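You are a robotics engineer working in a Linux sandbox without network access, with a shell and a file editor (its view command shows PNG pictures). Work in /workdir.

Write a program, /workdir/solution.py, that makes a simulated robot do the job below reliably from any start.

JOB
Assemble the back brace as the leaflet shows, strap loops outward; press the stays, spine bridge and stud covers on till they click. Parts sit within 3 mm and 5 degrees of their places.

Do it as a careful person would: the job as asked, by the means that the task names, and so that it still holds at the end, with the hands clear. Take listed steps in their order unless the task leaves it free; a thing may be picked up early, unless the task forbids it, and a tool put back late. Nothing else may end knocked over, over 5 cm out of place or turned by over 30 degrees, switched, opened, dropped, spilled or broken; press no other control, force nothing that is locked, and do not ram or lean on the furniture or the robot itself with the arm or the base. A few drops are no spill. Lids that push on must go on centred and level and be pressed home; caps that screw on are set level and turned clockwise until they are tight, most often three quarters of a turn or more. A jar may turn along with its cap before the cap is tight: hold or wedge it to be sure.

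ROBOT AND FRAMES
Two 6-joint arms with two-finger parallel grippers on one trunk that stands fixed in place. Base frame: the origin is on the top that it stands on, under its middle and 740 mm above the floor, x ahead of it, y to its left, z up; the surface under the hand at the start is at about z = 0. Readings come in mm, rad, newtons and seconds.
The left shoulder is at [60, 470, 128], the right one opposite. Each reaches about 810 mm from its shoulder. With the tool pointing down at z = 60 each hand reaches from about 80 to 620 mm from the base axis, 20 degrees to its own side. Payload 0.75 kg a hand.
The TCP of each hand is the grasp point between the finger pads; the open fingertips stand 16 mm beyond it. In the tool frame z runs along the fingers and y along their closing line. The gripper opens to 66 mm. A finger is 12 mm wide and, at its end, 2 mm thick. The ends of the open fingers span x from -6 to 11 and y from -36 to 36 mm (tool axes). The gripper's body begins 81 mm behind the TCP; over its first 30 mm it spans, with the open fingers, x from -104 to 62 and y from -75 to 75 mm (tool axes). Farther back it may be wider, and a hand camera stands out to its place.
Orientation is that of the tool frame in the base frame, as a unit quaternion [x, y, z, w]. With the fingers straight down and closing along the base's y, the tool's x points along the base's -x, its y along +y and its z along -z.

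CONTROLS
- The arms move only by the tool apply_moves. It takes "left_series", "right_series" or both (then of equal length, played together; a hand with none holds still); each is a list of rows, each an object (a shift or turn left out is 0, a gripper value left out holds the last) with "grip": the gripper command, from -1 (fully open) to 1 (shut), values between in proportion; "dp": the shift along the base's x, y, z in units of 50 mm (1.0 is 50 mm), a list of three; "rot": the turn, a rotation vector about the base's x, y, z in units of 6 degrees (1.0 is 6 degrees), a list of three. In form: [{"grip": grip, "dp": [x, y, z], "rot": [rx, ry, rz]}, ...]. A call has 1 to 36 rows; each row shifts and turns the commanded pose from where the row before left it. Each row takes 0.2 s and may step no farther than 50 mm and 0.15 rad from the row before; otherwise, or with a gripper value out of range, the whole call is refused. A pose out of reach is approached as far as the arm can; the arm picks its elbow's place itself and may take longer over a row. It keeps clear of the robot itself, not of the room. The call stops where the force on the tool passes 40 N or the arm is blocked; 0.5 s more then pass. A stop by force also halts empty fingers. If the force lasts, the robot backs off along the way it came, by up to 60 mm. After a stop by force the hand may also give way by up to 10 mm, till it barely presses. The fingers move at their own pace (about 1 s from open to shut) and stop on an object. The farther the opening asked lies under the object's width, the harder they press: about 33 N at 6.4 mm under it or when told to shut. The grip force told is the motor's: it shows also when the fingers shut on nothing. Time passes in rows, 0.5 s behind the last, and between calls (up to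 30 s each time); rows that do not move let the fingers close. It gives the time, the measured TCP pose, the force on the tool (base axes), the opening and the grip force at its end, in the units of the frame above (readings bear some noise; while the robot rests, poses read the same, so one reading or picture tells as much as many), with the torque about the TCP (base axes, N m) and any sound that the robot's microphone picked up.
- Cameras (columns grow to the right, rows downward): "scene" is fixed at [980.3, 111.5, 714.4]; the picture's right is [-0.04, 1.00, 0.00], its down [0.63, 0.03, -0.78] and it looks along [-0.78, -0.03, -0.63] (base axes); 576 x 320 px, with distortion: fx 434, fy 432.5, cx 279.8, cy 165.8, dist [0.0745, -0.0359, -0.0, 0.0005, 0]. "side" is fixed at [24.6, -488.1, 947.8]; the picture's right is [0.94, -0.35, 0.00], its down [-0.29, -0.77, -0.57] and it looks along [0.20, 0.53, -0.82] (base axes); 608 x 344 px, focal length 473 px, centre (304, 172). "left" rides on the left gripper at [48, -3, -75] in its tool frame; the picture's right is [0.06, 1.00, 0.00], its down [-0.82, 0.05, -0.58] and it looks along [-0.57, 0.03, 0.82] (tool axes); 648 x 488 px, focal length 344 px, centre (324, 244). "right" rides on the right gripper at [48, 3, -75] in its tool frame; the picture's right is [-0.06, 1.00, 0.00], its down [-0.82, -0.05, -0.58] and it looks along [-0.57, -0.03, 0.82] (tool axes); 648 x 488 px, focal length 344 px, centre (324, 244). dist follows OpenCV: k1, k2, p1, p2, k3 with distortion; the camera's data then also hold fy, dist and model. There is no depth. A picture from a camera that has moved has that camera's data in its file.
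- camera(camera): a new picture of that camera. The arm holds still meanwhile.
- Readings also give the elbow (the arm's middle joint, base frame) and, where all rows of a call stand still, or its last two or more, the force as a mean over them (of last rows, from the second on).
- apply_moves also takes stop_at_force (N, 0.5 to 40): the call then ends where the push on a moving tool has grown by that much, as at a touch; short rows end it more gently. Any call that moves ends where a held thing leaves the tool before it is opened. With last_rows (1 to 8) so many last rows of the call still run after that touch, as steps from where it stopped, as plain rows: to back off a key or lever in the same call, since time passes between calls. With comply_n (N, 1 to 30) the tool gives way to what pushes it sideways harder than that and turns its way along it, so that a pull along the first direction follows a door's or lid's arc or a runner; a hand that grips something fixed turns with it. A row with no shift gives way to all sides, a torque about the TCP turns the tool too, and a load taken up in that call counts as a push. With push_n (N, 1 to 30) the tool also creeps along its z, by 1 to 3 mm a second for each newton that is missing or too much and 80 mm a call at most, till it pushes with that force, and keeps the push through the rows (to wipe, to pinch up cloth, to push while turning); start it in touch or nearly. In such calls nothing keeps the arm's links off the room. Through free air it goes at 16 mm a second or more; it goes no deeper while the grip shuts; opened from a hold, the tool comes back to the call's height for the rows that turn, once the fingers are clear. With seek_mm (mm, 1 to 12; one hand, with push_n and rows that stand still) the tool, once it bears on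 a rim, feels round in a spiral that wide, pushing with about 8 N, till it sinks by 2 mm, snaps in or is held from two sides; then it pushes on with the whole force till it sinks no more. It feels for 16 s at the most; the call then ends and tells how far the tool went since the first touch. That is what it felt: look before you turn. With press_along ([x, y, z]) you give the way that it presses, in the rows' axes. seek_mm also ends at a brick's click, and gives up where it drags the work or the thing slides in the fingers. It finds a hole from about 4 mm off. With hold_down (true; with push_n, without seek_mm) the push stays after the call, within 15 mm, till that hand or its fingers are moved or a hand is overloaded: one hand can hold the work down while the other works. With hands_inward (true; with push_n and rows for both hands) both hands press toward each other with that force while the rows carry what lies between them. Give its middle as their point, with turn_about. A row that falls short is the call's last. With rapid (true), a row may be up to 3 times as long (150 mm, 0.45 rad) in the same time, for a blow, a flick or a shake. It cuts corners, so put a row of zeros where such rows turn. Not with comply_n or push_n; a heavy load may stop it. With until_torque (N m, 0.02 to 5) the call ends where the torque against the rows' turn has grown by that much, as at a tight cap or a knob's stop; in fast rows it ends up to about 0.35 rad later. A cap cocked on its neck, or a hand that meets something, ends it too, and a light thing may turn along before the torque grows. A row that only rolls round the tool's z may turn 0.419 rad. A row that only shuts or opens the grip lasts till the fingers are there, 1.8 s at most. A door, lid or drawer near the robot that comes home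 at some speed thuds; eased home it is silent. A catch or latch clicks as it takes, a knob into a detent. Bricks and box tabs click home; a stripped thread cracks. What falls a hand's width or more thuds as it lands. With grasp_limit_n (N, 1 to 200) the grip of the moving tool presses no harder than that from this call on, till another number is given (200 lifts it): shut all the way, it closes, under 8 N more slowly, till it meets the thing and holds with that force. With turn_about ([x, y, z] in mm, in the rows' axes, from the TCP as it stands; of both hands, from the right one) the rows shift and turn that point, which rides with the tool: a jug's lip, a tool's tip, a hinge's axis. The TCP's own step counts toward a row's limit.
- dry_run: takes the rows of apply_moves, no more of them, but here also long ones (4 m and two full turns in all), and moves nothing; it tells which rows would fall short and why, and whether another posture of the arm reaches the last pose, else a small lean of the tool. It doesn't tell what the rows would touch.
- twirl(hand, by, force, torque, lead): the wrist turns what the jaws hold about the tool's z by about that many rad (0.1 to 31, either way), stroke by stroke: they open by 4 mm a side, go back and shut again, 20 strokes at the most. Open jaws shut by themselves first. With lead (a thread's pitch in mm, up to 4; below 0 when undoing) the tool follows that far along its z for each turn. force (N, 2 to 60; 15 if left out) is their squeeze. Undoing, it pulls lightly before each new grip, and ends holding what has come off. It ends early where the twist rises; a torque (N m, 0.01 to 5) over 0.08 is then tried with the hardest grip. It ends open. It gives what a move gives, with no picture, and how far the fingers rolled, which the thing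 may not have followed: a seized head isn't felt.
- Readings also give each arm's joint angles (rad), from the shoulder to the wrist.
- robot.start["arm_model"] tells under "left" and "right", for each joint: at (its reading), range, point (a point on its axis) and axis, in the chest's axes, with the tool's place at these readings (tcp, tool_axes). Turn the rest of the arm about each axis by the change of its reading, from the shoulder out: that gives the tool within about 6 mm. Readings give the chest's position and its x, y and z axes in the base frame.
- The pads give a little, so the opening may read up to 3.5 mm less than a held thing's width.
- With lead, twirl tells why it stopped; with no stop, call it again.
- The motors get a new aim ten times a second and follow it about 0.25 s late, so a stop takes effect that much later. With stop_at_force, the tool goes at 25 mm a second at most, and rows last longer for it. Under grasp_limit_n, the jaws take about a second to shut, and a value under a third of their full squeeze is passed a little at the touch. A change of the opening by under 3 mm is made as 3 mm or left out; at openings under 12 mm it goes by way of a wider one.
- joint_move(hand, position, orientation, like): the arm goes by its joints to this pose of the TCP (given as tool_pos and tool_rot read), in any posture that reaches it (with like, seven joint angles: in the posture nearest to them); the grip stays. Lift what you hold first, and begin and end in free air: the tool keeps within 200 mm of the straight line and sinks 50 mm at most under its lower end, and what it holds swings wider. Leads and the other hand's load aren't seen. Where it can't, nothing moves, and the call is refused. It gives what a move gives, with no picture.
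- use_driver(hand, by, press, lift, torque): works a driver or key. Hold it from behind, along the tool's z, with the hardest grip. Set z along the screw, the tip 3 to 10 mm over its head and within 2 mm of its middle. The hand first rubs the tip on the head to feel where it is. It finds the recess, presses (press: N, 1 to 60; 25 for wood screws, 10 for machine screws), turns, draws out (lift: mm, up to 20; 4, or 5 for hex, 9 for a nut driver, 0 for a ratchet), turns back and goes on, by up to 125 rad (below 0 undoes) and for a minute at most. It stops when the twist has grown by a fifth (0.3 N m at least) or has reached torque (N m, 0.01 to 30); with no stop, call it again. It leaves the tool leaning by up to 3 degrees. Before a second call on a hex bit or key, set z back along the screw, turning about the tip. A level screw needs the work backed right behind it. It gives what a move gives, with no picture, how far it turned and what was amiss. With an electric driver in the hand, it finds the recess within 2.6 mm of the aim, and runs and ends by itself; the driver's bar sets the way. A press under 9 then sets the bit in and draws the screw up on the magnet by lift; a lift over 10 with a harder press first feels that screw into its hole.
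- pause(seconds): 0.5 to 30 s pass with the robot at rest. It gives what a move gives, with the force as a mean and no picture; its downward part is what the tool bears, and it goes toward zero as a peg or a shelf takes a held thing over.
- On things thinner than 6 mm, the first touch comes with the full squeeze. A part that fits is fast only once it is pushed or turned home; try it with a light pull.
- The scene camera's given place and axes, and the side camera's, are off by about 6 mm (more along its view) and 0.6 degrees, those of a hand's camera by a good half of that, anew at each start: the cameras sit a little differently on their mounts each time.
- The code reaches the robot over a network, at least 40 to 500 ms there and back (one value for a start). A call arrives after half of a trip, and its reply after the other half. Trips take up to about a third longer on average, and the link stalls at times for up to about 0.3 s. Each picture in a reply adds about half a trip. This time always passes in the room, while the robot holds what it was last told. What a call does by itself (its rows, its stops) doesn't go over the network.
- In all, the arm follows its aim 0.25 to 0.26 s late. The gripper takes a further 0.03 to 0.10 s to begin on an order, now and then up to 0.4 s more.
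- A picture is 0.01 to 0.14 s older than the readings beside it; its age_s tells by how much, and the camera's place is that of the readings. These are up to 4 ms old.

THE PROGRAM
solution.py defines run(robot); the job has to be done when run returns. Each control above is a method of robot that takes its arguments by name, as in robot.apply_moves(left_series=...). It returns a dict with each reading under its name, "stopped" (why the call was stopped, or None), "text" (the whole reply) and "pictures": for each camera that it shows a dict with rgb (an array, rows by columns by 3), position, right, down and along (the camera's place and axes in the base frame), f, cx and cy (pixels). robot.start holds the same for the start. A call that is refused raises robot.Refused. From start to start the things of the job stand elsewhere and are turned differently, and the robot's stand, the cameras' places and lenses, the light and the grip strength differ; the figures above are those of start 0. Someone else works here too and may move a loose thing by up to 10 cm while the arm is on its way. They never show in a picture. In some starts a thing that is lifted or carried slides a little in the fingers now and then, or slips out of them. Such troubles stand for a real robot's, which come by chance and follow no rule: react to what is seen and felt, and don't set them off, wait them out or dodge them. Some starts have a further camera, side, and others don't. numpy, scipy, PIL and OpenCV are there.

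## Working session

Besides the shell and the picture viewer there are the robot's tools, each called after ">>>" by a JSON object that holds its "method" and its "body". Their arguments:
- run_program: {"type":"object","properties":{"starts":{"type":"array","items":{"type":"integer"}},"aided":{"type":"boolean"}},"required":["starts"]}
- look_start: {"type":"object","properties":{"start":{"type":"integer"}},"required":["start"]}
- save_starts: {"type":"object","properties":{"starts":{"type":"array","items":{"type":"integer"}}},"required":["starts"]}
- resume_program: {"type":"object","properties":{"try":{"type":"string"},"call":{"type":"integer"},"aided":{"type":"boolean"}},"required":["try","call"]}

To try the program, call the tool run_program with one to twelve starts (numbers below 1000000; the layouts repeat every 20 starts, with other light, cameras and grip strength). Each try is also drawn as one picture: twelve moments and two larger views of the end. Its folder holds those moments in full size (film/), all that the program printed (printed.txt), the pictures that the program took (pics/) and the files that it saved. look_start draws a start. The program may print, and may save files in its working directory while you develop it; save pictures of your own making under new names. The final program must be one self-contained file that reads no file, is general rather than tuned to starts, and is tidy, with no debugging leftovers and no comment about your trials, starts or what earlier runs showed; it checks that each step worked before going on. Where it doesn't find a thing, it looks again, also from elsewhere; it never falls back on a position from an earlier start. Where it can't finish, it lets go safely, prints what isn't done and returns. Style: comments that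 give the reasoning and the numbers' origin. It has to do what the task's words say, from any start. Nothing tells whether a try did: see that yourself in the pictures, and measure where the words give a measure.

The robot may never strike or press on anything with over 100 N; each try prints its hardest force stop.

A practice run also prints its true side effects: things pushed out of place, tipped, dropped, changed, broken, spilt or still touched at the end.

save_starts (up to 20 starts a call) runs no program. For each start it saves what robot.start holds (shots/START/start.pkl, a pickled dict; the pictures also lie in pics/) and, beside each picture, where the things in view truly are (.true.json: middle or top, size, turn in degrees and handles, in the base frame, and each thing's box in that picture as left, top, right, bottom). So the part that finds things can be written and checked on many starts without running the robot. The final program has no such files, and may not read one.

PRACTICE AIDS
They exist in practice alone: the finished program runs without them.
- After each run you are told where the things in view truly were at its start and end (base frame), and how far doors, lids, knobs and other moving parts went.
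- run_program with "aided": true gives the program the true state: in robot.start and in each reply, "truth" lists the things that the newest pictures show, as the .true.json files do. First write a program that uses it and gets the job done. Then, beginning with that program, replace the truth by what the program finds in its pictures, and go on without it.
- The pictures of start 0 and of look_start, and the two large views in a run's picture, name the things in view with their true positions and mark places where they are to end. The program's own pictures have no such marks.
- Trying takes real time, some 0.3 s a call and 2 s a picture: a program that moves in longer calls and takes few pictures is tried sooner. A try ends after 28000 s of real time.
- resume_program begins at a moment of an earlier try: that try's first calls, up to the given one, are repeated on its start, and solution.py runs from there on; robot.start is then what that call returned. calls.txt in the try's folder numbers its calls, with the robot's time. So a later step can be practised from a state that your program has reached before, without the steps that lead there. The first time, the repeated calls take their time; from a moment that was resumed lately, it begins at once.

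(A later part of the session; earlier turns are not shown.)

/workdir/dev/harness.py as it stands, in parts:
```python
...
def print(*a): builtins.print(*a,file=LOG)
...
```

>>> {"method": "run_program", "body": {"starts": [205,202]}}

```text
start 205: the program ran to its end; ended at 1597 s after 999 calls; force stops 0; side effects: none; picture: runs/061_start205/film.png
truly, at the start (base frame, mm): pulley carrier middle [326.0, -71.0, 23.0], turned -97.0 degrees; lace pulley middle [201.0, -14.0, 13.0], turned 119.0 degrees; lace pulley middle [91.0, 43.0, 4.0], turned 105.0 degrees; lace pulley middle [201.0, -94.0, 13.0], turned 160.0 degrees; pulley cover middle [449.0, -144.0, 16.0], turned -88.0 degrees; pulley carrier middle [405.0, 272.0, 24.0], turned -90.0 degrees; lace pulley middle [154.0, -175.0, 4.0], turned 104.0 degrees; lace pulley middle [77.0, 122.0, 4.0], turned 178.0 degrees; lace pulley middle [76.0, 2.0, 4.0], turned -15.0 degrees; pulley cover middle [353.0, -220.0, 16.0], turned 79.0 degrees; short stay middle [405.0, 426.0, 21.0], turned -90.0 degrees; long stay middle [405.0, 470.0, 21.0], turned -90.0 degrees; long stay middle [405.0, 382.0, 21.0], turned -90.0 degrees; short stay middle [405.0, 338.0, 21.0], turned -90.0 degrees; stud cover middle [294.0, 489.0, 15.0], turned -40.0 degrees; stud cover middle [256.0, 406.0, 15.0], turned 77.0 degrees
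truly, at the end (base frame, mm): pulley carrier middle [380.0, 8.0, 20.0], turned -90.0 degrees; lace pulley middle [411.0, 16.0, 22.0], turned 148.0 degrees; lace pulley middle [381.0, 195.0, 22.0], turned 90.0 degrees; lace pulley middle [380.0, 16.0, 22.0], turned -170.0 degrees; pulley cover middle [380.0, 196.0, 25.0], turned 90.0 degrees; pulley carrier middle [381.0, 203.0, 20.0], turned 90.0 degrees; lace pulley middle [349.0, 16.0, 22.0], turned 72.0 degrees; lace pulley middle [411.0, 196.0, 22.0], turned -122.0 degrees; lace pulley middle [350.0, 196.0, 22.0], turned 1.0 degrees; pulley cover middle [380.0, 16.0, 25.0], turned 90.0 degrees; short stay middle [380.0, 153.0, 17.0], turned -90.0 degrees; long stay middle [380.0, 121.0, 17.0], turned -90.0 degrees; long stay middle [380.0, 89.0, 17.0], turned -90.0 degrees; short stay middle [380.0, 57.0, 17.0], turned -90.0 degrees; stud cover middle [441.0, 195.0, 38.0], turned -72.0 degrees; stud cover middle [440.0, 15.0, 38.0], turned -29.0 degrees
Trouble in step 6: the left arm was stopped: stopped in row 6 (left hand): the held thing left the tool; the commanded pose is now the measured one.
The brace is assembled.

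start 202: the program ran to its end; ended at 1441 s after 968 calls; force stops 0; side effects: none; picture: runs/061_start202/film.png
truly, at the start (base frame, mm): pulley carrier middle [405.0, -128.0, 24.0], turned -90.0 degrees; lace pulley middle [150.0, -113.0, 4.0], turned -44.0 degrees; lace pulley middle [150.0, -230.0, 4.0], turned 155.0 degrees; lace pulley middle [238.0, -31.0, 13.0], turned -169.0 degrees; pulley cover middle [405.0, -215.0, 24.0], turned -90.0 degrees; pulley carrier middle [405.0, 222.0, 24.0], turned -90.0 degrees; lace pulley middle [169.0, -190.0, 4.0], turned 111.0 degrees; lace pulley middle [146.0, -3.0, 4.0], turned 22.0 degrees; lace pulley middle [121.0, -64.0, 4.0], turned -47.0 degrees; pulley cover middle [405.0, -290.0, 24.0], turned -90.0 degrees; short stay middle [405.0, 376.0, 21.0], turned -90.0 degrees; long stay middle [405.0, 420.0, 21.0], turned -90.0 degrees; long stay middle [405.0, 332.0, 21.0], turned -90.0 degrees; short stay middle [405.0, 288.0, 21.0], turned -90.0 degrees; stud cover middle [282.0, 298.0, 15.0], turned -56.0 degrees; stud cover middle [176.0, 275.0, 6.0], turned -73.0 degrees
truly, at the end (base frame, mm): pulley carrier middle [381.0, -43.0, 20.0], turned -90.0 degrees; lace pulley middle [412.0, -35.0, 22.0], turned -74.0 degrees; lace pulley middle [349.0, -35.0, 22.0], turned 117.0 degrees; lace pulley middle [382.0, 145.0, 22.0], turned -138.0 degrees; pulley cover middle [381.0, 145.0, 25.0], turned 90.0 degrees; pulley carrier middle [382.0, 153.0, 20.0], turned 90.0 degrees; lace pulley middle [381.0, -35.0, 22.0], turned 156.0 degrees; lace pulley middle [412.0, 145.0, 22.0], turned 65.0 degrees; lace pulley middle [351.0, 145.0, 22.0], turned 13.0 degrees; pulley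 cover middle [380.0, -35.0, 25.0], turned -90.0 degrees; short stay middle [381.0, 103.0, 17.0], turned -90.0 degrees; long stay middle [381.0, 71.0, 17.0], turned -90.0 degrees; long stay middle [380.0, 39.0, 17.0], turned -90.0 degrees; short stay middle [380.0, 7.0, 17.0], turned -90.0 degrees; stud cover middle [321.0, 145.0, 38.0], turned -72.0 degrees; stud cover middle [440.0, -35.0, 38.0], turned -149.0 degrees
The brace is assembled.
```

```bash
cd /workdir; cmp solution.py dev/solution_v5.py && echo same; cat /tmp/fin.py; cat dev/bridge.py; ls runs/061_start205/film
```

```text
same
import glob,cv2,numpy as np,os
ims=[]
for d in sorted(glob.glob('/workdir/runs/049_start*')+glob.glob('/workdir/runs/05[01]_start*')):
    im=cv2.imread(sorted(glob.glob(d+'/film/11_*.png'))[0])
    h=cv2.cvtColor(im,cv2.COLOR_BGR2HSV)
    m=((h[...,0]>138)&(h[...,0]<168)&(h[...,1]>110)&(h[...,2]>70)).astype(np.float32)
    H,W=m.shape
    yy,xx=np.mgrid[:H,:W]
    s=cv2.GaussianBlur(m,(0,0),W/28)*np.exp(-((xx-W/2)**2+(yy-H*.58)**2)/(2*(W/6)**2))
    y,x=np.unravel_index(s.argmax(),s.shape)
    w=int(W*.15)
    c=cv2.getRectSubPix(im,(2*w,int(1.5*w)),(float(x),float(y)))
    c=cv2.resize(c,(389,293),interpolation=cv2.INTER_CUBIC)
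    cv2.putText(c,d.split('_')[-1],(5,18),0,.6,(0,255,255),2); ims.append(c)
print(im.shape)
cv2.imwrite('/tmp/m.png',np.vstack([np.hstack(ims[i:i+5]) for i in range(0,20,5)]))
import sys,glob,os,json,cv2,numpy as np
sys.path.insert(0,'/workdir')
from solution import *
cv2.setNumThreads(1)
# bridge against the panel, both fitted in the same picture (first view of the look-over before the covers)
for d in sys.argv[1:]:
    fs=sorted(glob.glob(d+'/pics/*_left.png')+glob.glob(d+'/pics/*_right.png'),key=lambda f:int(os.path.basename(f).split('_')[0]))
    n=[int(os.path.basename(f).split('_')[0]) for f in fs]
    firsts=[i for i in range(1,len(n)-4) if n[i]>600 and n[i+4]-n[i]<=11 and len({f.split('_')[-1] for f in fs[i:i+5]})==1]
    out=[]
    for i in firsts[:4]:
        j=json.load(open(fs[i][:-4]+'.json')); j['rgb']=cv2.imread(fs[i])[:,:,::-1].copy()
        A=np.array([j[k] for k in('right','down','along')]).T; u,_,vt=np.linalg.svd(A)
        v=View(j,pose(j['position'],u@vt)); v.free=cv2.erode((cv2.GaussianBlur(v.rgb,(0,0),3).max(2)>55).astype(np.uint8),np.ones((3,3)))>0
        best=None
        others=[(k.shape,T) for k,T in STEPS[:13]]
        for py in(-45,5,55,105):
          for dx,dy in((0,0),(20,0),(-20,0),(0,25),(0,-25)):
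            P=level(380+dx,py+dy,0,0)
            try:
                vv=copy.copy(v); vv.camera=inv(P)@v.camera
                f=Fit([vv],PANEL,ORIGIN,doubt(ORIGIN,(9,9,6,2.5,2.5,2.5)),others)
                if best is None or f.balance>best[0].balance: best=f,vv
            except Exception as e: pass
        f,vv=best
        for s in((3,3,3,1,1,1),(1,1,1,.5,.5,.5)):
            vv.camera=inv(f.pose)@vv.camera; f=Fit([vv],PANEL,ORIGIN,doubt(ORIGIN,s),others)
        if f.support<.7 or f.seen<80: continue
        vv.camera=inv(f.pose)@vv.camera; T=STEPS[4][1]
        b=Fit([vv],BRIDGE.shape,T,doubt(T,(3,3,1,2,2,4)),others[:4]+others[5:])
        g=gap(b.pose,T)
        if b.good: out.append(f'{n[i]} panel {f.support:.2f} bridge {b.support:.2f}/{b.seen} mm {g[:3].round(1)} deg {(g[3:]/DEG).round(1)}'); break
    print(d.split('/')[-1],*out,flush=True)
00_0s.png
01_53s.png
02_96s.png
03_177s.png
04_275s.png
05_379s.png
06_584s.png
07_761s.png
08_940s.png
09_1161s.png
10_1358s.png
11_1597s.png
```

View /workdir/runs/061_start205/film.png

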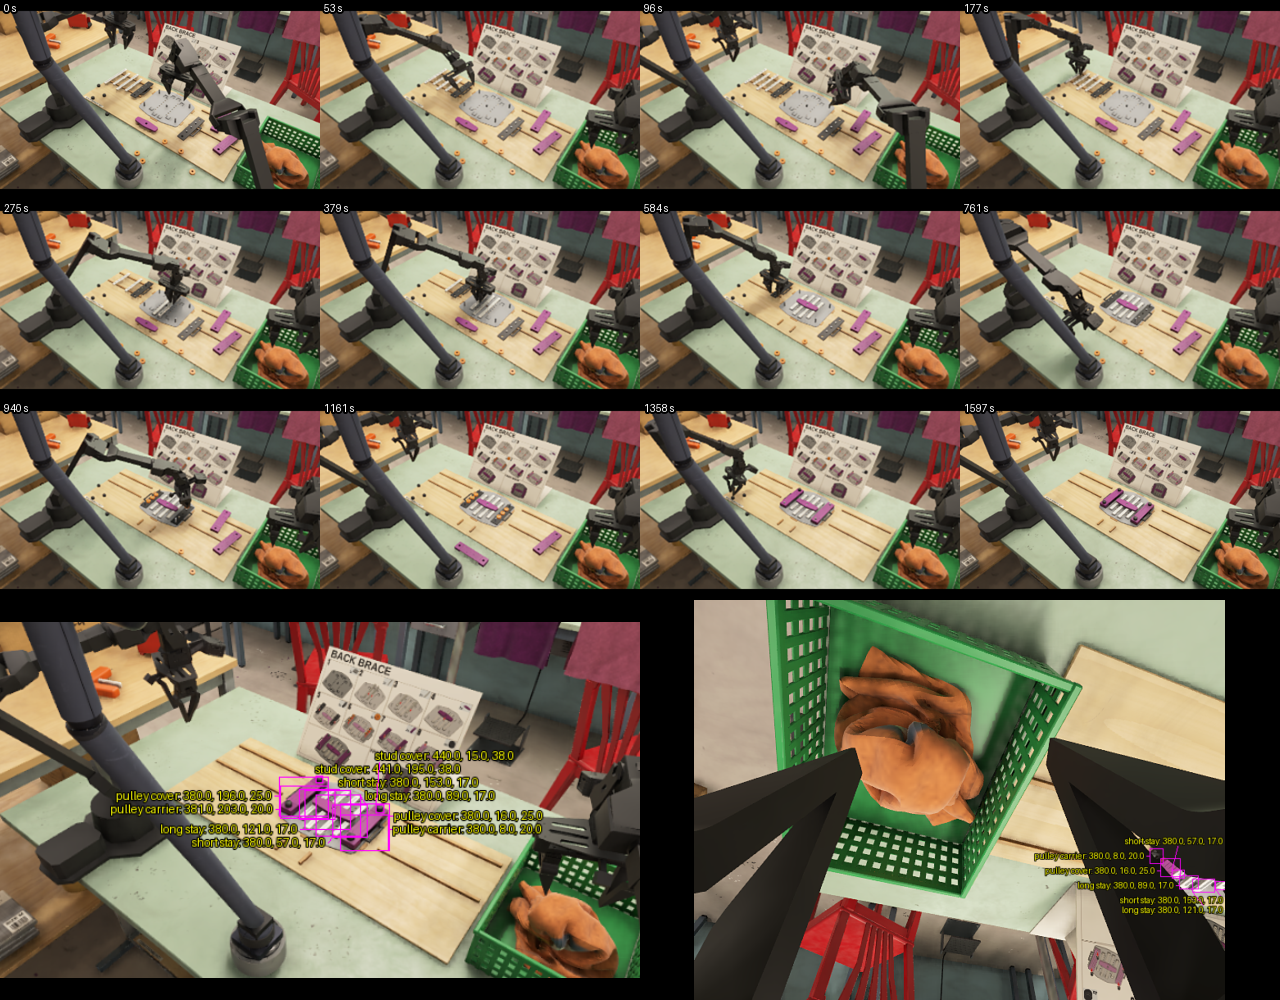

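>>> {"method": "run_program", "body": {"starts": [212,213,214,215,216,217,218,219,220,221,222,223]}}

```text
start 212: the program ran to its end; ended at 1731 s after 973 calls; force stops 0; side effects: none; picture: runs/062_start212/film.png
truly, at the start (base frame, mm): pulley carrier middle [405.0, -128.0, 24.0], turned -90.0 degrees; lace pulley middle [112.0, 67.0, 4.0], turned 101.0 degrees; lace pulley middle [149.0, -3.0, 4.0], turned 164.0 degrees; lace pulley middle [104.0, -94.0, 4.0], turned 97.0 degrees; pulley cover middle [426.0, -230.0, 16.0], turned 87.0 degrees; pulley carrier middle [405.0, 222.0, 24.0], turned -90.0 degrees; lace pulley middle [145.0, -185.0, 4.0], turned -57.0 degrees; lace pulley middle [234.0, -185.0, 13.0], turned 93.0 degrees; lace pulley middle [201.0, -239.0, 13.0], turned -30.0 degrees; pulley cover middle [405.0, -290.0, 24.0], turned -90.0 degrees; short stay middle [405.0, 376.0, 21.0], turned -90.0 degrees; long stay middle [405.0, 420.0, 21.0], turned -90.0 degrees; long stay middle [405.0, 332.0, 21.0], turned -90.0 degrees; short stay middle [405.0, 288.0, 21.0], turned -90.0 degrees; stud cover middle [289.0, 417.0, 15.0], turned -112.0 degrees; stud cover middle [150.0, 268.0, 6.0], turned 149.0 degrees
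truly, at the end (base frame, mm): pulley carrier middle [380.0, -44.0, 20.0], turned -90.0 degrees; lace pulley middle [412.0, 144.0, 22.0], turned 147.0 degrees; lace pulley middle [381.0, 144.0, 22.0], turned -152.0 degrees; lace pulley middle [350.0, 145.0, 22.0], turned 156.0 degrees; pulley cover middle [382.0, 144.0, 25.0], turned -90.0 degrees; pulley carrier middle [381.0, 152.0, 20.0], turned 90.0 degrees; lace pulley middle [411.0, -37.0, 22.0], turned -89.0 degrees; lace pulley middle [380.0, -37.0, 22.0], turned 78.0 degrees; lace pulley middle [349.0, -36.0, 22.0], turned -60.0 degrees; pulley cover middle [381.0, -36.0, 25.0], turned -90.0 degrees; short stay middle [381.0, 102.0, 17.0], turned -90.0 degrees; long stay middle [381.0, 70.0, 17.0], turned -90.0 degrees; long stay middle [381.0, 38.0, 17.0], turned -90.0 degrees; short stay middle [380.0, 6.0, 17.0], turned -90.0 degrees; stud cover middle [441.0, 144.0, 38.0], turned -140.0 degrees; stud cover middle [440.0, -36.0, 38.0], turned 87.0 degrees
The brace is assembled.

start 213: the program ran to its end; ended at 1666 s after 1062 calls; force stops 0; side effects: none; picture: runs/062_start213/film.png
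truly, at the start (base frame, mm): pulley carrier middle [385.0, -141.0, 21.0], turned 82.0 degrees; lace pulley middle [189.0, -204.0, 13.0], turned -45.0 degrees; lace pulley middle [168.0, 101.0, 4.0], turned 163.0 degrees; lace pulley middle [144.0, -241.0, 4.0], turned 125.0 degrees; pulley cover middle [405.0, -215.0, 24.0], turned -90.0 degrees; pulley carrier middle [405.0, 222.0, 24.0], turned -90.0 degrees; lace pulley middle [171.0, -108.0, 4.0], turned -150.0 degrees; lace pulley middle [231.0, -122.0, 13.0], turned -5.0 degrees; lace pulley middle [133.0, -60.0, 4.0], turned 41.0 degrees; pulley cover middle [323.0, -302.0, 16.0], turned -102.0 degrees; short stay middle [405.0, 376.0, 21.0], turned -90.0 degrees; long stay middle [405.0, 420.0, 21.0], turned -90.0 degrees; long stay middle [405.0, 332.0, 21.0], turned -90.0 degrees; short stay middle [405.0, 288.0, 21.0], turned -90.0 degrees; stud cover middle [213.0, 327.0, 15.0], turned -19.0 degrees; stud cover middle [145.0, 209.0, 6.0], turned -40.0 degrees
truly, at the end (base frame, mm): pulley carrier middle [381.0, -43.0, 20.0], turned -90.0 degrees; lace pulley middle [382.0, -35.0, 22.0], turned -59.0 degrees; lace pulley middle [411.0, 144.0, 22.0], turned 148.0 degrees; lace pulley middle [351.0, -35.0, 22.0], turned 78.0 degrees; pulley cover middle [381.0, 144.0, 25.0], turned 90.0 degrees; pulley carrier middle [380.0, 152.0, 20.0], turned 90.0 degrees; lace pulley middle [349.0, 145.0, 22.0], turned -29.0 degrees; lace pulley middle [412.0, -36.0, 22.0], turned 10.0 degrees; lace pulley middle [381.0, 144.0, 22.0], turned 71.0 degrees; pulley cover middle [381.0, -35.0, 25.0], turned -90.0 degrees; short stay middle [381.0, 102.0, 17.0], turned -90.0 degrees; long stay middle [381.0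, 70.0, 17.0], turned -90.0 degrees; long stay middle [381.0, 38.0, 17.0], turned -90.0 degrees; short stay middle [381.0, 6.0, 17.0], turned -90.0 degrees; stud cover middle [441.0, 144.0, 38.0], turned -19.0 degrees; stud cover middle [441.0, -36.0, 38.0], turned -72.0 degrees
The brace is assembled.

start 214: the program ran to its end; ended at 1451 s after 1002 calls; force stops 0; side effects: none; picture: runs/062_start214/film.png
truly, at the start (base frame, mm): pulley carrier middle [405.0, -128.0, 24.0], turned -90.0 degrees; lace pulley middle [146.0, -162.0, 4.0], turned 29.0 degrees; lace pulley middle [164.0, 46.0, 4.0], turned 82.0 degrees; lace pulley middle [88.0, -15.0, 4.0], turned 111.0 degrees; pulley cover middle [356.0, -191.0, 16.0], turned 92.0 degrees; pulley carrier middle [405.0, 222.0, 24.0], turned -90.0 degrees; lace pulley middle [195.0, -90.0, 13.0], turned 82.0 degrees; lace pulley middle [253.0, -135.0, 13.0], turned -60.0 degrees; lace pulley middle [156.0, -225.0, 4.0], turned -88.0 degrees; pulley cover middle [426.0, -314.0, 16.0], turned -93.0 degrees; short stay middle [405.0, 376.0, 21.0], turned -90.0 degrees; long stay middle [405.0, 420.0, 21.0], turned -90.0 degrees; long stay middle [405.0, 332.0, 21.0], turned -90.0 degrees; short stay middle [405.0, 288.0, 21.0], turned -90.0 degrees; stud cover middle [276.0, 425.0, 15.0], turned 55.0 degrees; stud cover middle [254.0, 312.0, 15.0], turned 50.0 degrees
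truly, at the end (base frame, mm): pulley carrier middle [381.0, -42.0, 20.0], turned -90.0 degrees; lace pulley middle [381.0, -34.0, 22.0], turned -1.0 degrees; lace pulley middle [412.0, 146.0, 22.0], turned 81.0 degrees; lace pulley middle [381.0, 146.0, 22.0], turned 142.0 degrees; pulley cover middle [381.0, 146.0, 25.0], turned -90.0 degrees; pulley carrier middle [381.0, 154.0, 20.0], turned 90.0 degrees; lace pulley middle [350.0, 146.0, 22.0], turned 142.0 degrees; lace pulley middle [412.0, -34.0, 22.0], turned -75.0 degrees; lace pulley middle [350.0, -33.0, 22.0], turned -134.0 degrees; pulley cover middle [381.0, -35.0, 25.0], turned -90.0 degrees; short stay middle [381.0, 104.0, 17.0], turned -90.0 degrees; long stay middle [381.0, 72.0, 17.0], turned -90.0 degrees; long stay middle [381.0, 40.0, 17.0], turned -90.0 degrees; short stay middle [380.0, 8.0, 17.0], turned -90.0 degrees; stud cover middle [441.0, 145.0, 38.0], turned 21.0 degrees; stud cover middle [440.0, -35.0, 38.0], turned 80.0 degrees
The brace is assembled.

start 215: the program ran to its end; ended at 1780 s after 1228 calls; force stops 0; side effects: none; picture: runs/062_start215/film.png
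truly, at the start (base frame, mm): pulley carrier middle [350.0, -229.0, 24.0], turned -67.0 degrees; lace pulley middle [164.0, -75.0, 4.0], turned -149.0 degrees; lace pulley middle [155.0, -166.0, 4.0], turned 93.0 degrees; lace pulley middle [272.0, -238.0, 13.0], turned -42.0 degrees; pulley cover middle [405.0, -315.0, 24.0], turned -90.0 degrees; pulley carrier middle [405.0, 122.0, 24.0], turned -90.0 degrees; lace pulley middle [141.0, -242.0, 4.0], turned -109.0 degrees; lace pulley middle [191.0, -207.0, 13.0], turned -27.0 degrees; lace pulley middle [119.0, -71.0, 4.0], turned 104.0 degrees; pulley cover middle [405.0, -390.0, 24.0], turned -90.0 degrees; short stay middle [405.0, 276.0, 21.0], turned -90.0 degrees; long stay middle [405.0, 320.0, 21.0], turned -90.0 degrees; long stay middle [405.0, 232.0, 21.0], turned -90.0 degrees; short stay middle [405.0, 188.0, 21.0], turned -90.0 degrees; stud cover middle [215.0, 93.0, 15.0], turned -116.0 degrees; stud cover middle [272.0, 239.0, 15.0], turned -96.0 degrees
truly, at the end (base frame, mm): pulley carrier middle [381.0, -143.0, 20.0], turned -90.0 degrees; lace pulley middle [413.0, 44.0, 22.0], turned -167.0 degrees; lace pulley middle [351.0, 44.0, 22.0], turned 77.0 degrees; pulley cover middle [381.0, 45.0, 25.0], turned -91.0 degrees; pulley carrier middle [382.0, 52.0, 20.0], turned 90.0 degrees; lace pulley middle [350.0, -134.0, 22.0], turned -153.0 degrees; lace pulley middle [412.0, -135.0, 22.0], turned -59.0 degrees; lace pulley middle [382.0, 44.0, 22.0], turned 120.0 degrees; pulley cover middle [380.0, -135.0, 25.0], turned -91.0 degrees; short stay middle [381.0, 3.0, 17.0], turned -90.0 degrees; long stay middle [381.0, -29.0, 17.0], turned -90.0 degrees; long stay middle [381.0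, -61.0, 17.0], turned -90.0 degrees; short stay middle [381.0, -93.0, 17.0], turned 90.0 degrees; stud cover middle [320.0, -135.0, 38.0], turned -146.0 degrees; stud cover middle [322.0, 45.0, 38.0], turned -112.0 degrees; stud cover middle [440.0, -135.0, 38.0], turned 128.0 degrees
Trouble in step 3: the short stay is not seen at its place.
Trouble in step 3: the short stay lies otherwise than it seemed to.
Trouble in step 3: the short stay is no longer where it was.
Trouble in step 8: the pulley is no longer where it was.
Trouble in step 14: the right arm was stopped: stopped in row 4 (right hand): the held thing left the tool; the commanded pose is now the measured one.
The brace is assembled.

start 216: the program ran to its end; ended at 1570 s after 1027 calls; force stops 0; side effects: none; picture: runs/062_start216/film.png
truly, at the start (base frame, mm): pulley carrier middle [363.0, -225.0, 23.0], turned -93.0 degrees; lace pulley middle [198.0, -199.0, 13.0], turned 107.0 degrees; lace pulley middle [138.0, -42.0, 4.0], turned -117.0 degrees; lace pulley middle [175.0, -118.0, 8.0], turned 12.0 degrees; pulley cover middle [450.0, -314.0, 16.0], turned -77.0 degrees; pulley carrier middle [405.0, 122.0, 24.0], turned -90.0 degrees; lace pulley middle [216.0, -338.0, 13.0], turned -4.0 degrees; lace pulley middle [148.0, -302.0, 4.0], turned -69.0 degrees; lace pulley middle [124.0, -227.0, 4.0], turned 178.0 degrees; pulley cover middle [405.0, -390.0, 24.0], turned -90.0 degrees; short stay middle [405.0, 276.0, 21.0], turned -90.0 degrees; long stay middle [405.0, 320.0, 21.0], turned -90.0 degrees; long stay middle [405.0, 232.0, 21.0], turned -90.0 degrees; short stay middle [405.0, 188.0, 21.0], turned -90.0 degrees; stud cover middle [157.0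, 206.0, 6.0], turned -172.0 degrees; stud cover middle [218.0, 273.0, 15.0], turned -117.0 degrees
truly, at the end (base frame, mm): pulley carrier middle [381.0, -143.0, 20.0], turned -90.0 degrees; lace pulley middle [349.0, 44.0, 22.0], turned 93.0 degrees; lace pulley middle [411.0, 45.0, 22.0], turned -87.0 degrees; lace pulley middle [380.0, 45.0, 22.0], turned 87.0 degrees; pulley cover middle [380.0, 45.0, 25.0], turned 90.0 degrees; pulley carrier middle [380.0, 53.0, 20.0], turned 90.0 degrees; lace pulley middle [350.0, -135.0, 22.0], turned -18.0 degrees; lace pulley middle [381.0, -135.0, 22.0], turned -101.0 degrees; lace pulley middle [412.0, -135.0, 22.0], turned 132.0 degrees; pulley cover middle [381.0, -134.0, 25.0], turned -90.0 degrees; short stay middle [380.0, 3.0, 17.0], turned -90.0 degrees; long stay middle [380.0, -29.0, 17.0], turned -89.0 degrees; long stay middle [381.0, -61.0, 17.0], turned -90.0 degrees; short stay middle [381.0, -93.0, 17.0], turned 90.0 degrees; stud cover middle [321.0, -135.0, 38.0], turned -113.0 degrees; stud cover middle [320.0, 45.0, 38.0], turned -130.0 degrees
The brace is assembled.

start 217: the program ran to its end; ended at 1729 s after 1241 calls; force stops 0; side effects: none; picture: runs/062_start217/film.png
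truly, at the start (base frame, mm): pulley carrier middle [405.0, -228.0, 24.0], turned -90.0 degrees; lace pulley middle [230.0, -195.0, 13.0], turned 176.0 degrees; lace pulley middle [74.0, 8.0, 4.0], turned -20.0 degrees; lace pulley middle [240.0, -258.0, 13.0], turned 92.0 degrees; pulley cover middle [405.0, -315.0, 24.0], turned -90.0 degrees; pulley carrier middle [405.0, 122.0, 24.0], turned -90.0 degrees; lace pulley middle [214.0, -135.0, 13.0], turned 130.0 degrees; lace pulley middle [168.0, -27.0, 4.0], turned 67.0 degrees; lace pulley middle [60.0, -94.0, 4.0], turned 113.0 degrees; pulley cover middle [355.0, -392.0, 16.0], turned 95.0 degrees; short stay middle [405.0, 276.0, 21.0], turned -90.0 degrees; long stay middle [405.0, 320.0, 21.0], turned -90.0 degrees; long stay middle [405.0, 232.0, 21.0], turned -90.0 degrees; short stay middle [405.0, 188.0, 21.0], turned -90.0 degrees; stud cover middle [192.0, 97.0, 15.0], turned 129.0 degrees; stud cover middle [41.0, 123.0, 6.0], turned 123.0 degrees
truly, at the end (base frame, mm): pulley carrier middle [381.0, -143.0, 20.0], turned -90.0 degrees; lace pulley middle [412.0, 46.0, 22.0], turned -171.0 degrees; lace pulley middle [350.0, -136.0, 22.0], turned 77.0 degrees; pulley cover middle [381.0, 45.0, 25.0], turned -90.0 degrees; pulley carrier middle [381.0, 53.0, 20.0], turned 90.0 degrees; lace pulley middle [412.0, -135.0, 22.0], turned 101.0 degrees; lace pulley middle [381.0, 45.0, 22.0], turned 39.0 degrees; lace pulley middle [350.0, 45.0, 22.0], turned 83.0 degrees; pulley cover middle [380.0, -135.0, 25.0], turned 90.0 degrees; short stay middle [381.0, 3.0, 17.0], turned -90.0 degrees; long stay middle [381.0, -29.0, 17.0], turned -90.0 degrees; long stay middle [381.0, -61.0, 17.0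], turned -90.0 degrees; short stay middle [381.0, -93.0, 17.0], turned 90.0 degrees; stud cover middle [321.0, -135.0, 38.0], turned 96.0 degrees; stud cover middle [441.0, -135.0, 38.0], turned 32.0 degrees; stud cover middle [441.0, 45.0, 38.0], turned -116.0 degrees
Trouble in step 2: the long stay is not seen at its place.
Trouble in step 19: the stud cover would not go on.
The brace is assembled.

start 218: the program ran to its end; ended at 1581 s after 1110 calls; force stops 0; side effects: none; picture: runs/062_start218/film.png
truly, at the start (base frame, mm): pulley carrier middle [318.0, -165.0, 22.0], turned 86.0 degrees; lace pulley middle [244.0, -92.0, 13.0], turned -120.0 degrees; lace pulley middle [142.0, -22.0, 4.0], turned -66.0 degrees; lace pulley middle [147.0, -284.0, 4.0], turned -62.0 degrees; pulley cover middle [405.0, -265.0, 24.0], turned -90.0 degrees; pulley carrier middle [405.0, 172.0, 24.0], turned -90.0 degrees; lace pulley middle [181.0, -138.0, 10.0], turned 169.0 degrees; lace pulley middle [181.0, -208.0, 11.0], turned 147.0 degrees; lace pulley middle [137.0, 22.0, 4.0], turned -63.0 degrees; pulley cover middle [405.0, -340.0, 24.0], turned -90.0 degrees; short stay middle [405.0, 326.0, 21.0], turned -90.0 degrees; long stay middle [405.0, 370.0, 21.0], turned -90.0 degrees; long stay middle [405.0, 282.0, 21.0], turned -90.0 degrees; short stay middle [405.0, 238.0, 21.0], turned -90.0 degrees; stud cover middle [246.0, 170.0, 15.0], turned 160.0 degrees; stud cover middle [164.0, 211.0, 6.0], turned -29.0 degrees
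truly, at the end (base frame, mm): pulley carrier middle [381.0, -93.0, 20.0], turned -90.0 degrees; lace pulley middle [349.0, 94.0, 22.0], turned -60.0 degrees; lace pulley middle [380.0, 94.0, 22.0], turned -22.0 degrees; lace pulley middle [349.0, -86.0, 22.0], turned -92.0 degrees; pulley cover middle [380.0, 95.0, 25.0], turned 90.0 degrees; pulley carrier middle [380.0, 102.0, 20.0], turned 90.0 degrees; lace pulley middle [412.0, -85.0, 22.0], turned 84.0 degrees; lace pulley middle [380.0, -85.0, 22.0], turned 67.0 degrees; lace pulley middle [412.0, 94.0, 22.0], turned -18.0 degrees; pulley cover middle [381.0, -85.0, 25.0], turned -90.0 degrees; short stay middle [381.0, 53.0, 17.0], turned -90.0 degrees; long stay middle [381.0, 21.0, 17.0], turned -90.0 degrees; long stay middle [381.0, -11.0, 17.0], turned -90.0 degrees; short stay middle [381.0, -43.0, 17.0], turned -90.0 degrees; stud cover middle [321.0, -85.0, 38.0], turned -169.0 degrees; stud cover middle [441.0, -85.0, 38.0], turned -104.0 degrees
Trouble in step 6: the fingers met something on the way down to the pulley carrier.
The brace is assembled.

start 219: the program ran to its end; ended at 1669 s after 1146 calls; force stops 0; side effects: none; picture: runs/062_start219/film.png
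truly, at the start (base frame, mm): pulley carrier middle [405.0, -128.0, 24.0], turned -90.0 degrees; lace pulley middle [250.0, -235.0, 13.0], turned 80.0 degrees; lace pulley middle [156.0, 27.0, 4.0], turned -168.0 degrees; lace pulley middle [148.0, -136.0, 4.0], turned 139.0 degrees; pulley cover middle [367.0, -220.0, 16.0], turned -86.0 degrees; pulley carrier middle [405.0, 222.0, 24.0], turned -90.0 degrees; lace pulley middle [150.0, 107.0, 4.0], turned 115.0 degrees; lace pulley middle [173.0, -233.0, 4.0], turned 103.0 degrees; lace pulley middle [155.0, -44.0, 4.0], turned 38.0 degrees; pulley cover middle [405.0, -290.0, 24.0], turned -90.0 degrees; short stay middle [405.0, 376.0, 21.0], turned -90.0 degrees; long stay middle [405.0, 420.0, 21.0], turned -90.0 degrees; long stay middle [405.0, 332.0, 21.0], turned -90.0 degrees; short stay middle [405.0, 288.0, 21.0], turned -90.0 degrees; stud cover middle [263.0, 396.0, 15.0], turned -150.0 degrees; stud cover middle [195.0, 266.0, 15.0], turned -90.0 degrees
truly, at the end (base frame, mm): pulley carrier middle [381.0, -42.0, 20.0], turned -90.0 degrees; lace pulley middle [351.0, -33.0, 22.0], turned 66.0 degrees; lace pulley middle [381.0, 146.0, 22.0], turned -120.0 degrees; lace pulley middle [413.0, -34.0, 22.0], turned 108.0 degrees; pulley cover middle [380.0, 146.0, 25.0], turned 90.0 degrees; pulley carrier middle [381.0, 153.0, 20.0], turned 90.0 degrees; lace pulley middle [412.0, 145.0, 22.0], turned 159.0 degrees; lace pulley middle [382.0, -33.0, 22.0], turned 147.0 degrees; lace pulley middle [350.0, 145.0, 22.0], turned 105.0 degrees; pulley cover middle [381.0, -34.0, 25.0], turned -90.0 degrees; short stay middle [381.0, 104.0, 17.0], turned -90.0 degrees; long stay middle [381.0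, 72.0, 17.0], turned -90.0 degrees; long stay middle [381.0, 40.0, 17.0], turned -90.0 degrees; short stay middle [381.0, 8.0, 17.0], turned -90.0 degrees; stud cover middle [441.0, 146.0, 38.0], turned 180.0 degrees; stud cover middle [441.0, -34.0, 38.0], turned -148.0 degrees
Trouble in step 1: the left arm was stopped: stopped in row 10 (left hand): the held thing left the tool; the commanded pose is now the measured one.
Trouble in step 1: the long stay shows its underside.
The brace is assembled.

start 220: the program ran to its end; ended at 1493 s after 960 calls; force stops 0; side effects: none; picture: runs/062_start220/film.png
truly, at the start (base frame, mm): pulley carrier middle [405.0, -128.0, 24.0], turned -90.0 degrees; lace pulley middle [171.0, 56.0, 4.0], turned 90.0 degrees; lace pulley middle [262.0, -242.0, 13.0], turned -96.0 degrees; lace pulley middle [116.0, -140.0, 4.0], turned -172.0 degrees; pulley cover middle [405.0, -215.0, 24.0], turned -90.0 degrees; pulley carrier middle [405.0, 222.0, 24.0], turned -90.0 degrees; lace pulley middle [190.0, -180.0, 13.0], turned 22.0 degrees; lace pulley middle [207.0, -47.0, 13.0], turned 158.0 degrees; lace pulley middle [123.0, -76.0, 4.0], turned -83.0 degrees; pulley cover middle [287.0, -298.0, 20.0], turned -103.0 degrees; short stay middle [405.0, 376.0, 21.0], turned -90.0 degrees; long stay middle [405.0, 420.0, 21.0], turned -90.0 degrees; long stay middle [405.0, 332.0, 21.0], turned -90.0 degrees; short stay middle [405.0, 288.0, 21.0], turned -90.0 degrees; stud cover middle [153.0, 215.0, 6.0], turned 79.0 degrees; stud cover middle [291.0, 339.0, 15.0], turned -84.0 degrees
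truly, at the end (base frame, mm): pulley carrier middle [382.0, -43.0, 20.0], turned -90.0 degrees; lace pulley middle [412.0, 144.0, 22.0], turned 60.0 degrees; lace pulley middle [351.0, -36.0, 22.0], turned -109.0 degrees; lace pulley middle [413.0, -35.0, 22.0], turned 129.0 degrees; pulley cover middle [382.0, 144.0, 25.0], turned 90.0 degrees; pulley carrier middle [382.0, 152.0, 20.0], turned 90.0 degrees; lace pulley middle [381.0, -36.0, 22.0], turned 7.0 degrees; lace pulley middle [382.0, 144.0, 22.0], turned -173.0 degrees; lace pulley middle [351.0, 144.0, 22.0], turned -24.0 degrees; pulley cover middle [381.0, -36.0, 25.0], turned -90.0 degrees; short stay middle [381.0, 102.0, 17.0], turned -90.0 degrees; long stay middle [381.0, 70.0, 17.0], turned -90.0 degrees; long stay middle [381.0, 38.0, 17.0], turned -90.0 degrees; short stay middle [381.0, 6.0, 17.0], turned -90.0 degrees; stud cover middle [321.0, -36.0, 38.0], turned 124.0 degrees; stud cover middle [441.0, 144.0, 38.0], turned -98.0 degrees
The brace is assembled.

start 221: the program ran to its end; ended at 1644 s after 1172 calls; force stops 0; side effects: none; picture: runs/062_start221/film.png
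truly, at the start (base frame, mm): pulley carrier middle [405.0, -228.0, 24.0], turned -90.0 degrees; lace pulley middle [169.0, -236.0, 4.0], turned 46.0 degrees; lace pulley middle [193.0, -339.0, 13.0], turned -40.0 degrees; lace pulley middle [194.0, -178.0, 13.0], turned -165.0 degrees; pulley cover middle [405.0, -315.0, 24.0], turned -90.0 degrees; pulley carrier middle [405.0, 122.0, 24.0], turned -90.0 degrees; lace pulley middle [158.0, 15.0, 4.0], turned 162.0 degrees; lace pulley middle [64.0, -124.0, 4.0], turned -101.0 degrees; lace pulley middle [168.0, -117.0, 4.0], turned 172.0 degrees; pulley cover middle [436.0, -399.0, 16.0], turned 103.0 degrees; short stay middle [405.0, 276.0, 21.0], turned -90.0 degrees; long stay middle [405.0, 320.0, 21.0], turned -90.0 degrees; long stay middle [405.0, 232.0, 21.0], turned -90.0 degrees; short stay middle [405.0, 188.0, 21.0], turned -90.0 degrees; stud cover middle [49.0, 155.0, 6.0], turned -102.0 degrees; stud cover middle [219.0, 284.0, 15.0], turned 115.0 degrees
truly, at the end (base frame, mm): pulley carrier middle [379.0, -144.0, 20.0], turned -90.0 degrees; lace pulley middle [380.0, -136.0, 22.0], turned -8.0 degrees; lace pulley middle [348.0, -136.0, 22.0], turned -57.0 degrees; lace pulley middle [411.0, -135.0, 22.0], turned 165.0 degrees; pulley cover middle [380.0, 45.0, 25.0], turned -90.0 degrees; pulley carrier middle [379.0, 52.0, 20.0], turned 90.0 degrees; lace pulley middle [410.0, 44.0, 22.0], turned -169.0 degrees; lace pulley middle [349.0, 44.0, 22.0], turned 4.0 degrees; lace pulley middle [380.0, 44.0, 22.0], turned -143.0 degrees; pulley cover middle [380.0, -136.0, 25.0], turned 90.0 degrees; short stay middle [380.0, 3.0, 17.0], turned -90.0 degrees; long stay middle [380.0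, -29.0, 17.0], turned -90.0 degrees; long stay middle [380.0, -61.0, 17.0], turned -90.0 degrees; short stay middle [380.0, -93.0, 17.0], turned 90.0 degrees; stud cover middle [320.0, 45.0, 38.0], turned -71.0 degrees; stud cover middle [440.0, 45.0, 38.0], turned 86.0 degrees
Trouble in step 12: the pulley is not between the fingers.
Trouble in step 19: the stud cover would not go on.
The brace is assembled.

start 222: the program ran to its end; ended at 1379 s after 974 calls; force stops 0; side effects: none; picture: runs/062_start222/film.png
truly, at the start (base frame, mm): pulley carrier middle [405.0, -128.0, 24.0], turned -90.0 degrees; lace pulley middle [150.0, -113.0, 4.0], turned -44.0 degrees; lace pulley middle [150.0, -230.0, 4.0], turned 155.0 degrees; lace pulley middle [238.0, -31.0, 13.0], turned -169.0 degrees; pulley cover middle [405.0, -215.0, 24.0], turned -90.0 degrees; pulley carrier middle [405.0, 222.0, 24.0], turned -90.0 degrees; lace pulley middle [169.0, -190.0, 4.0], turned 111.0 degrees; lace pulley middle [146.0, -3.0, 4.0], turned 22.0 degrees; lace pulley middle [121.0, -64.0, 4.0], turned -47.0 degrees; pulley cover middle [405.0, -290.0, 24.0], turned -90.0 degrees; short stay middle [405.0, 376.0, 21.0], turned -90.0 degrees; long stay middle [405.0, 420.0, 21.0], turned -90.0 degrees; long stay middle [405.0, 332.0, 21.0], turned -90.0 degrees; short stay middle [405.0, 288.0, 21.0], turned -90.0 degrees; stud cover middle [282.0, 298.0, 15.0], turned -56.0 degrees; stud cover middle [197.0, 204.0, 15.0], turned -32.0 degrees
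truly, at the end (base frame, mm): pulley carrier middle [380.0, -43.0, 20.0], turned -90.0 degrees; lace pulley middle [411.0, -35.0, 22.0], turned -74.0 degrees; lace pulley middle [350.0, -35.0, 22.0], turned 110.0 degrees; lace pulley middle [381.0, 144.0, 22.0], turned -138.0 degrees; pulley cover middle [381.0, 145.0, 25.0], turned 90.0 degrees; pulley carrier middle [381.0, 152.0, 20.0], turned 90.0 degrees; lace pulley middle [381.0, -35.0, 22.0], turned 138.0 degrees; lace pulley middle [412.0, 144.0, 22.0], turned 66.0 degrees; lace pulley middle [349.0, 145.0, 22.0], turned 13.0 degrees; pulley cover middle [379.0, -36.0, 25.0], turned -90.0 degrees; short stay middle [381.0, 102.0, 17.0], turned -90.0 degrees; long stay middle [380.0, 70.0, 17.0], turned -90.0 degrees; long stay middle [380.0, 38.0, 17.0], turned -90.0 degrees; short stay middle [380.0, 6.0, 17.0], turned -90.0 degrees; stud cover middle [321.0, 145.0, 38.0], turned -55.0 degrees; stud cover middle [440.0, -36.0, 38.0], turned -147.0 degrees
The brace is assembled.

start 223: the program ran to its end; ended at 1530 s after 1022 calls; force stops 0; side effects: none; picture: runs/062_start223/film.png
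truly, at the start (base frame, mm): pulley carrier middle [320.0, -52.0, 22.0], turned -90.0 degrees; lace pulley middle [283.0, -186.0, 13.0], turned -94.0 degrees; lace pulley middle [178.0, -133.0, 9.0], turned 104.0 degrees; lace pulley middle [109.0, -75.0, 4.0], turned 141.0 degrees; pulley cover middle [457.0, -185.0, 16.0], turned 88.0 degrees; pulley carrier middle [405.0, 272.0, 24.0], turned -90.0 degrees; lace pulley middle [141.0, -179.0, 4.0], turned 98.0 degrees; lace pulley middle [142.0, 35.0, 4.0], turned 139.0 degrees; lace pulley middle [120.0, 120.0, 4.0], turned 111.0 degrees; pulley cover middle [365.0, -268.0, 16.0], turned 90.0 degrees; short stay middle [405.0, 426.0, 21.0], turned -90.0 degrees; long stay middle [405.0, 470.0, 21.0], turned -90.0 degrees; long stay middle [405.0, 382.0, 21.0], turned -90.0 degrees; short stay middle [405.0, 338.0, 21.0], turned -90.0 degrees; stud cover middle [238.0, 394.0, 15.0], turned -35.0 degrees; stud cover middle [141.0, 363.0, 6.0], turned 160.0 degrees
truly, at the end (base frame, mm): pulley carrier middle [379.0, 8.0, 20.0], turned -90.0 degrees; lace pulley middle [349.0, 16.0, 22.0], turned -123.0 degrees; lace pulley middle [411.0, 16.0, 22.0], turned 165.0 degrees; lace pulley middle [349.0, 196.0, 22.0], turned -161.0 degrees; pulley cover middle [380.0, 196.0, 25.0], turned -90.0 degrees; pulley carrier middle [380.0, 204.0, 20.0], turned 90.0 degrees; lace pulley middle [380.0, 16.0, 22.0], turned 97.0 degrees; lace pulley middle [379.0, 196.0, 22.0], turned -175.0 degrees; lace pulley middle [411.0, 196.0, 22.0], turned 155.0 degrees; pulley cover middle [380.0, 16.0, 25.0], turned 90.0 degrees; short stay middle [380.0, 154.0, 17.0], turned -90.0 degrees; long stay middle [380.0, 122.0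, 17.0], turned -90.0 degrees; long stay middle [380.0, 90.0, 17.0], turned -90.0 degrees; short stay middle [380.0, 58.0, 17.0], turned -90.0 degrees; stud cover middle [440.0, 195.0, 38.0], turned -35.0 degrees; stud cover middle [320.0, 196.0, 38.0], turned 160.0 degrees
The brace is assembled.
```

```bash
cd /workdir; cmp solution.py dev/solution_v5.py && echo same; sed -e "s#glob.glob('/workdir/runs/049_start\*')+glob.glob('/workdir/runs/05\[01\]_start\*')#glob.glob('/workdir/runs/06[12]_start*')#" -e 's/^print(im.shape)/while len(ims)%5: ims.append(np.zeros_like(ims[0]))/' -e 's/range(0,20,5)/range(0,len(ims),5)/' /tmp/fin.py > /tmp/fin5.py; python /tmp/fin5.py; python dev/bridge.py runs/061_start* runs/062_start*
```

```text
same
061_start202 662 panel 0.93 bridge 0.95/111 mm [ 0.2  0.5 -0.2] deg [-0.1  0.3 -0.8]
061_start205 716 panel 0.87 bridge 0.80/65 mm [ 0.   0.7 -0.1] deg [ 0.5  0.3 -0. ]
062_start212 669 panel 0.93 bridge 0.89/95 mm [0.1 0.1 0. ] deg [ 0.1  0.5 -1.2]
062_start213 745 panel 0.97 bridge 0.95/106 mm [-0.3 -0.3  0.6] deg [-0.1  0.1 -1.7]
062_start214 655 panel 0.98 bridge 0.93/76 mm [-0.1 -0.2  0.3] deg [-0.3 -0.2 -1.4]
062_start215 661 panel 0.94 bridge 0.78/70 mm [ 0.2 -0.6 -0.2] deg [-0.4  0.9  1.4]
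062_start216 695 panel 0.88 bridge 0.95/89 mm [-0.2 -0.3  0.6] deg [-0.2  0.2  0.8]
062_start217 790 panel 0.92 bridge 0.89/91 mm [-0.   0.   0.3] deg [ 0.1 -0.1  0.6]
062_start218 773 panel 0.84 bridge 0.91/77 mm [0.1 0.2 0.1] deg [ 0.4  0.4 -2.1]
062_start219 850 panel 1.00 bridge 0.92/60 mm [ 0.3  0.3 -0.1] deg [ 0.1  0.4 -0.9]
062_start220 659 panel 1.00 bridge 0.92/84 mm [-0.3 -0.4  0.5] deg [-0.5 -0.  -1.3]
062_start221 647 panel 0.94 bridge 0.95/119 mm [ 0.5  0.5 -0.7] deg [0.5 1.  0.9]
062_start222 683 panel 0.89 bridge 0.85/113 mm [ 0.5 -0.7 -0.7] deg [ 0.   2.1 -2. ]
062_start223 647 panel 0.78 bridge 0.78/64 mm [ 0.2  0.7 -0.2] deg [ 0.5  0.3 -0.4]
```

View /tmp/m.png

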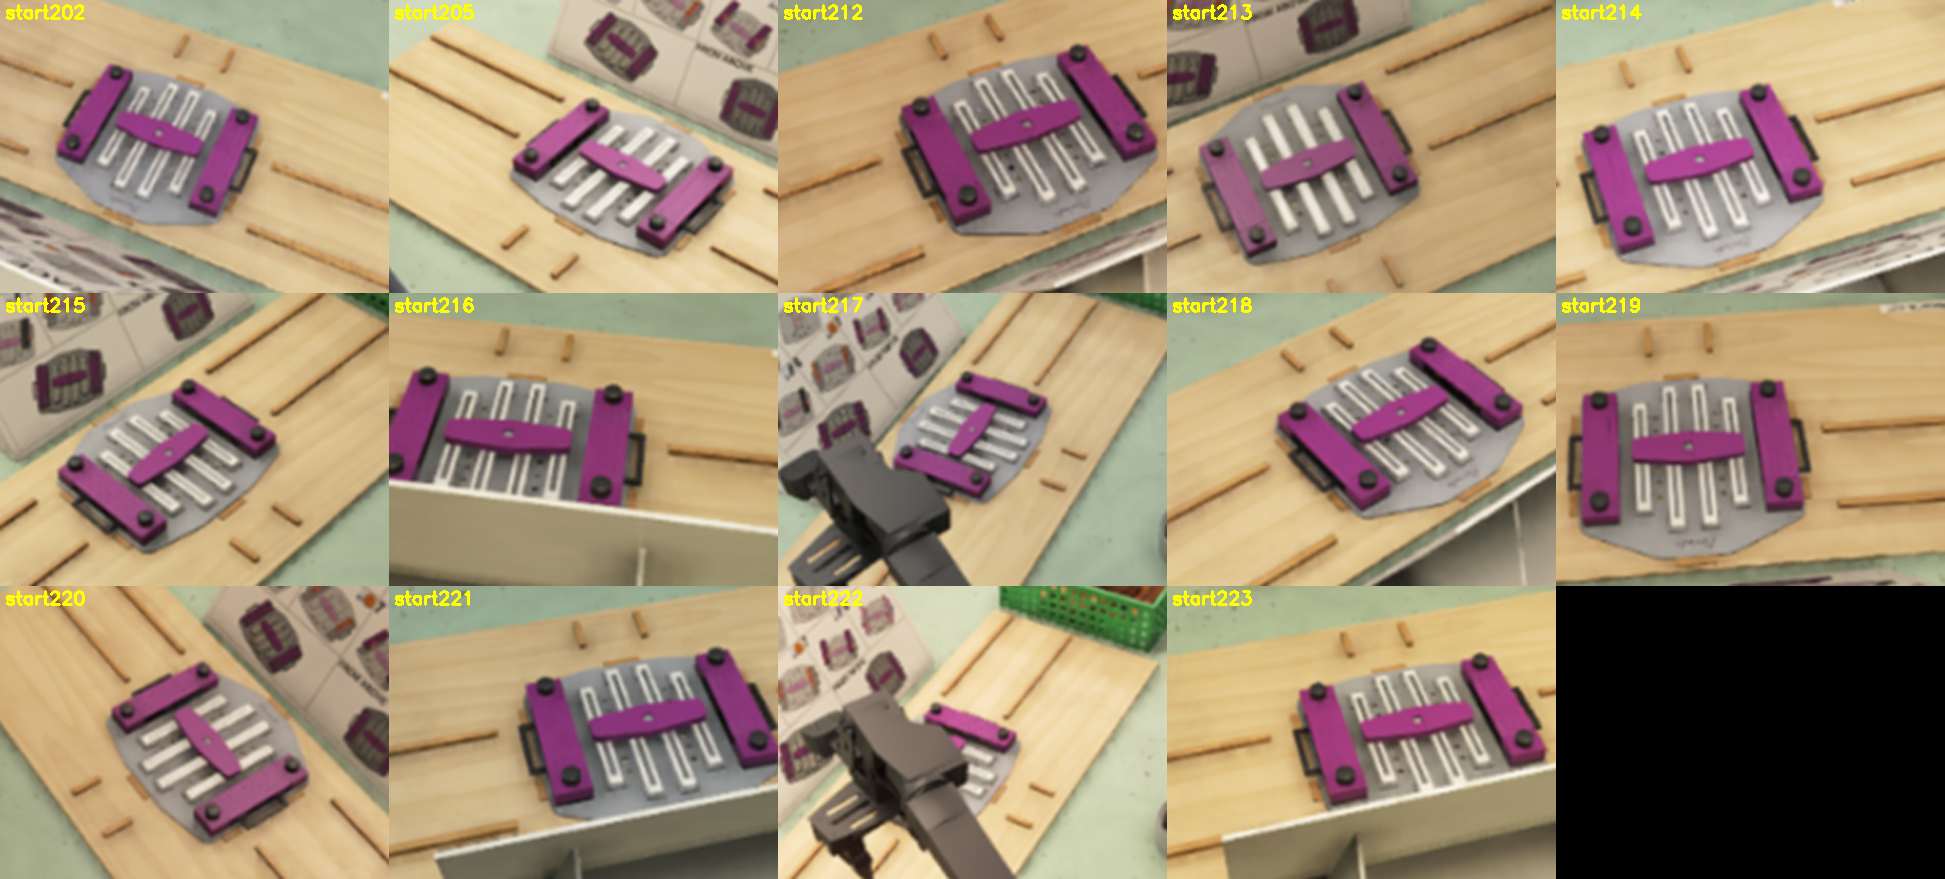

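```bash
cd /workdir; cat > /tmp/chk.py <<'EOF'
import glob,os,cv2,numpy as np
def files(d): return sorted(glob.glob(f'runs/{d}/pics/*_left.png')+glob.glob(f'runs/{d}/pics/*_right.png'),key=lambda f:int(os.path.basename(f).split('_')[0]))
def orange(f):
    h=cv2.cvtColor(cv2.imread(f),cv2.COLOR_BGR2HSV); return ((h[...,0]>5)&(h[...,0]<16)&(h[...,1]>150)&(h[...,2]>130)).sum()
ims=[]
def add(f):
    im=cv2.imread(f); cv2.putText(im,f.split('/')[1][4:]+' '+os.path.basename(f),(5,22),0,.7,(0,255,255),2); ims.append(cv2.resize(im,(486,366)))
for d in('062_start215','062_start217'):
    fs=files(d); n=[int(os.path.basename(f).split('_')[0]) for f in fs]
    firsts=[i for i in range(1,len(n)-4) if n[i]>700 and n[i+4]-n[i]<=11 and len({f.split('_')[-1] for f in fs[i:i+5]})==1]
    print(d,[n[i] for i in firsts])
    for i in firsts[:4]: add(fs[i])
fs=files('062_start222')
for f in fs[-10::3]: add(f)
while len(ims)%4: ims.append(np.zeros_like(ims[0]))
cv2.imwrite('/tmp/m.png',np.vstack([np.hstack(ims[i:i+4]) for i in range(0,len(ims),4)]))
EOF
python /tmp/chk.py
```

```text
062_start215 [893, 896, 907, 939, 950]
062_start217 [790, 793, 804, 1223, 1234]
```

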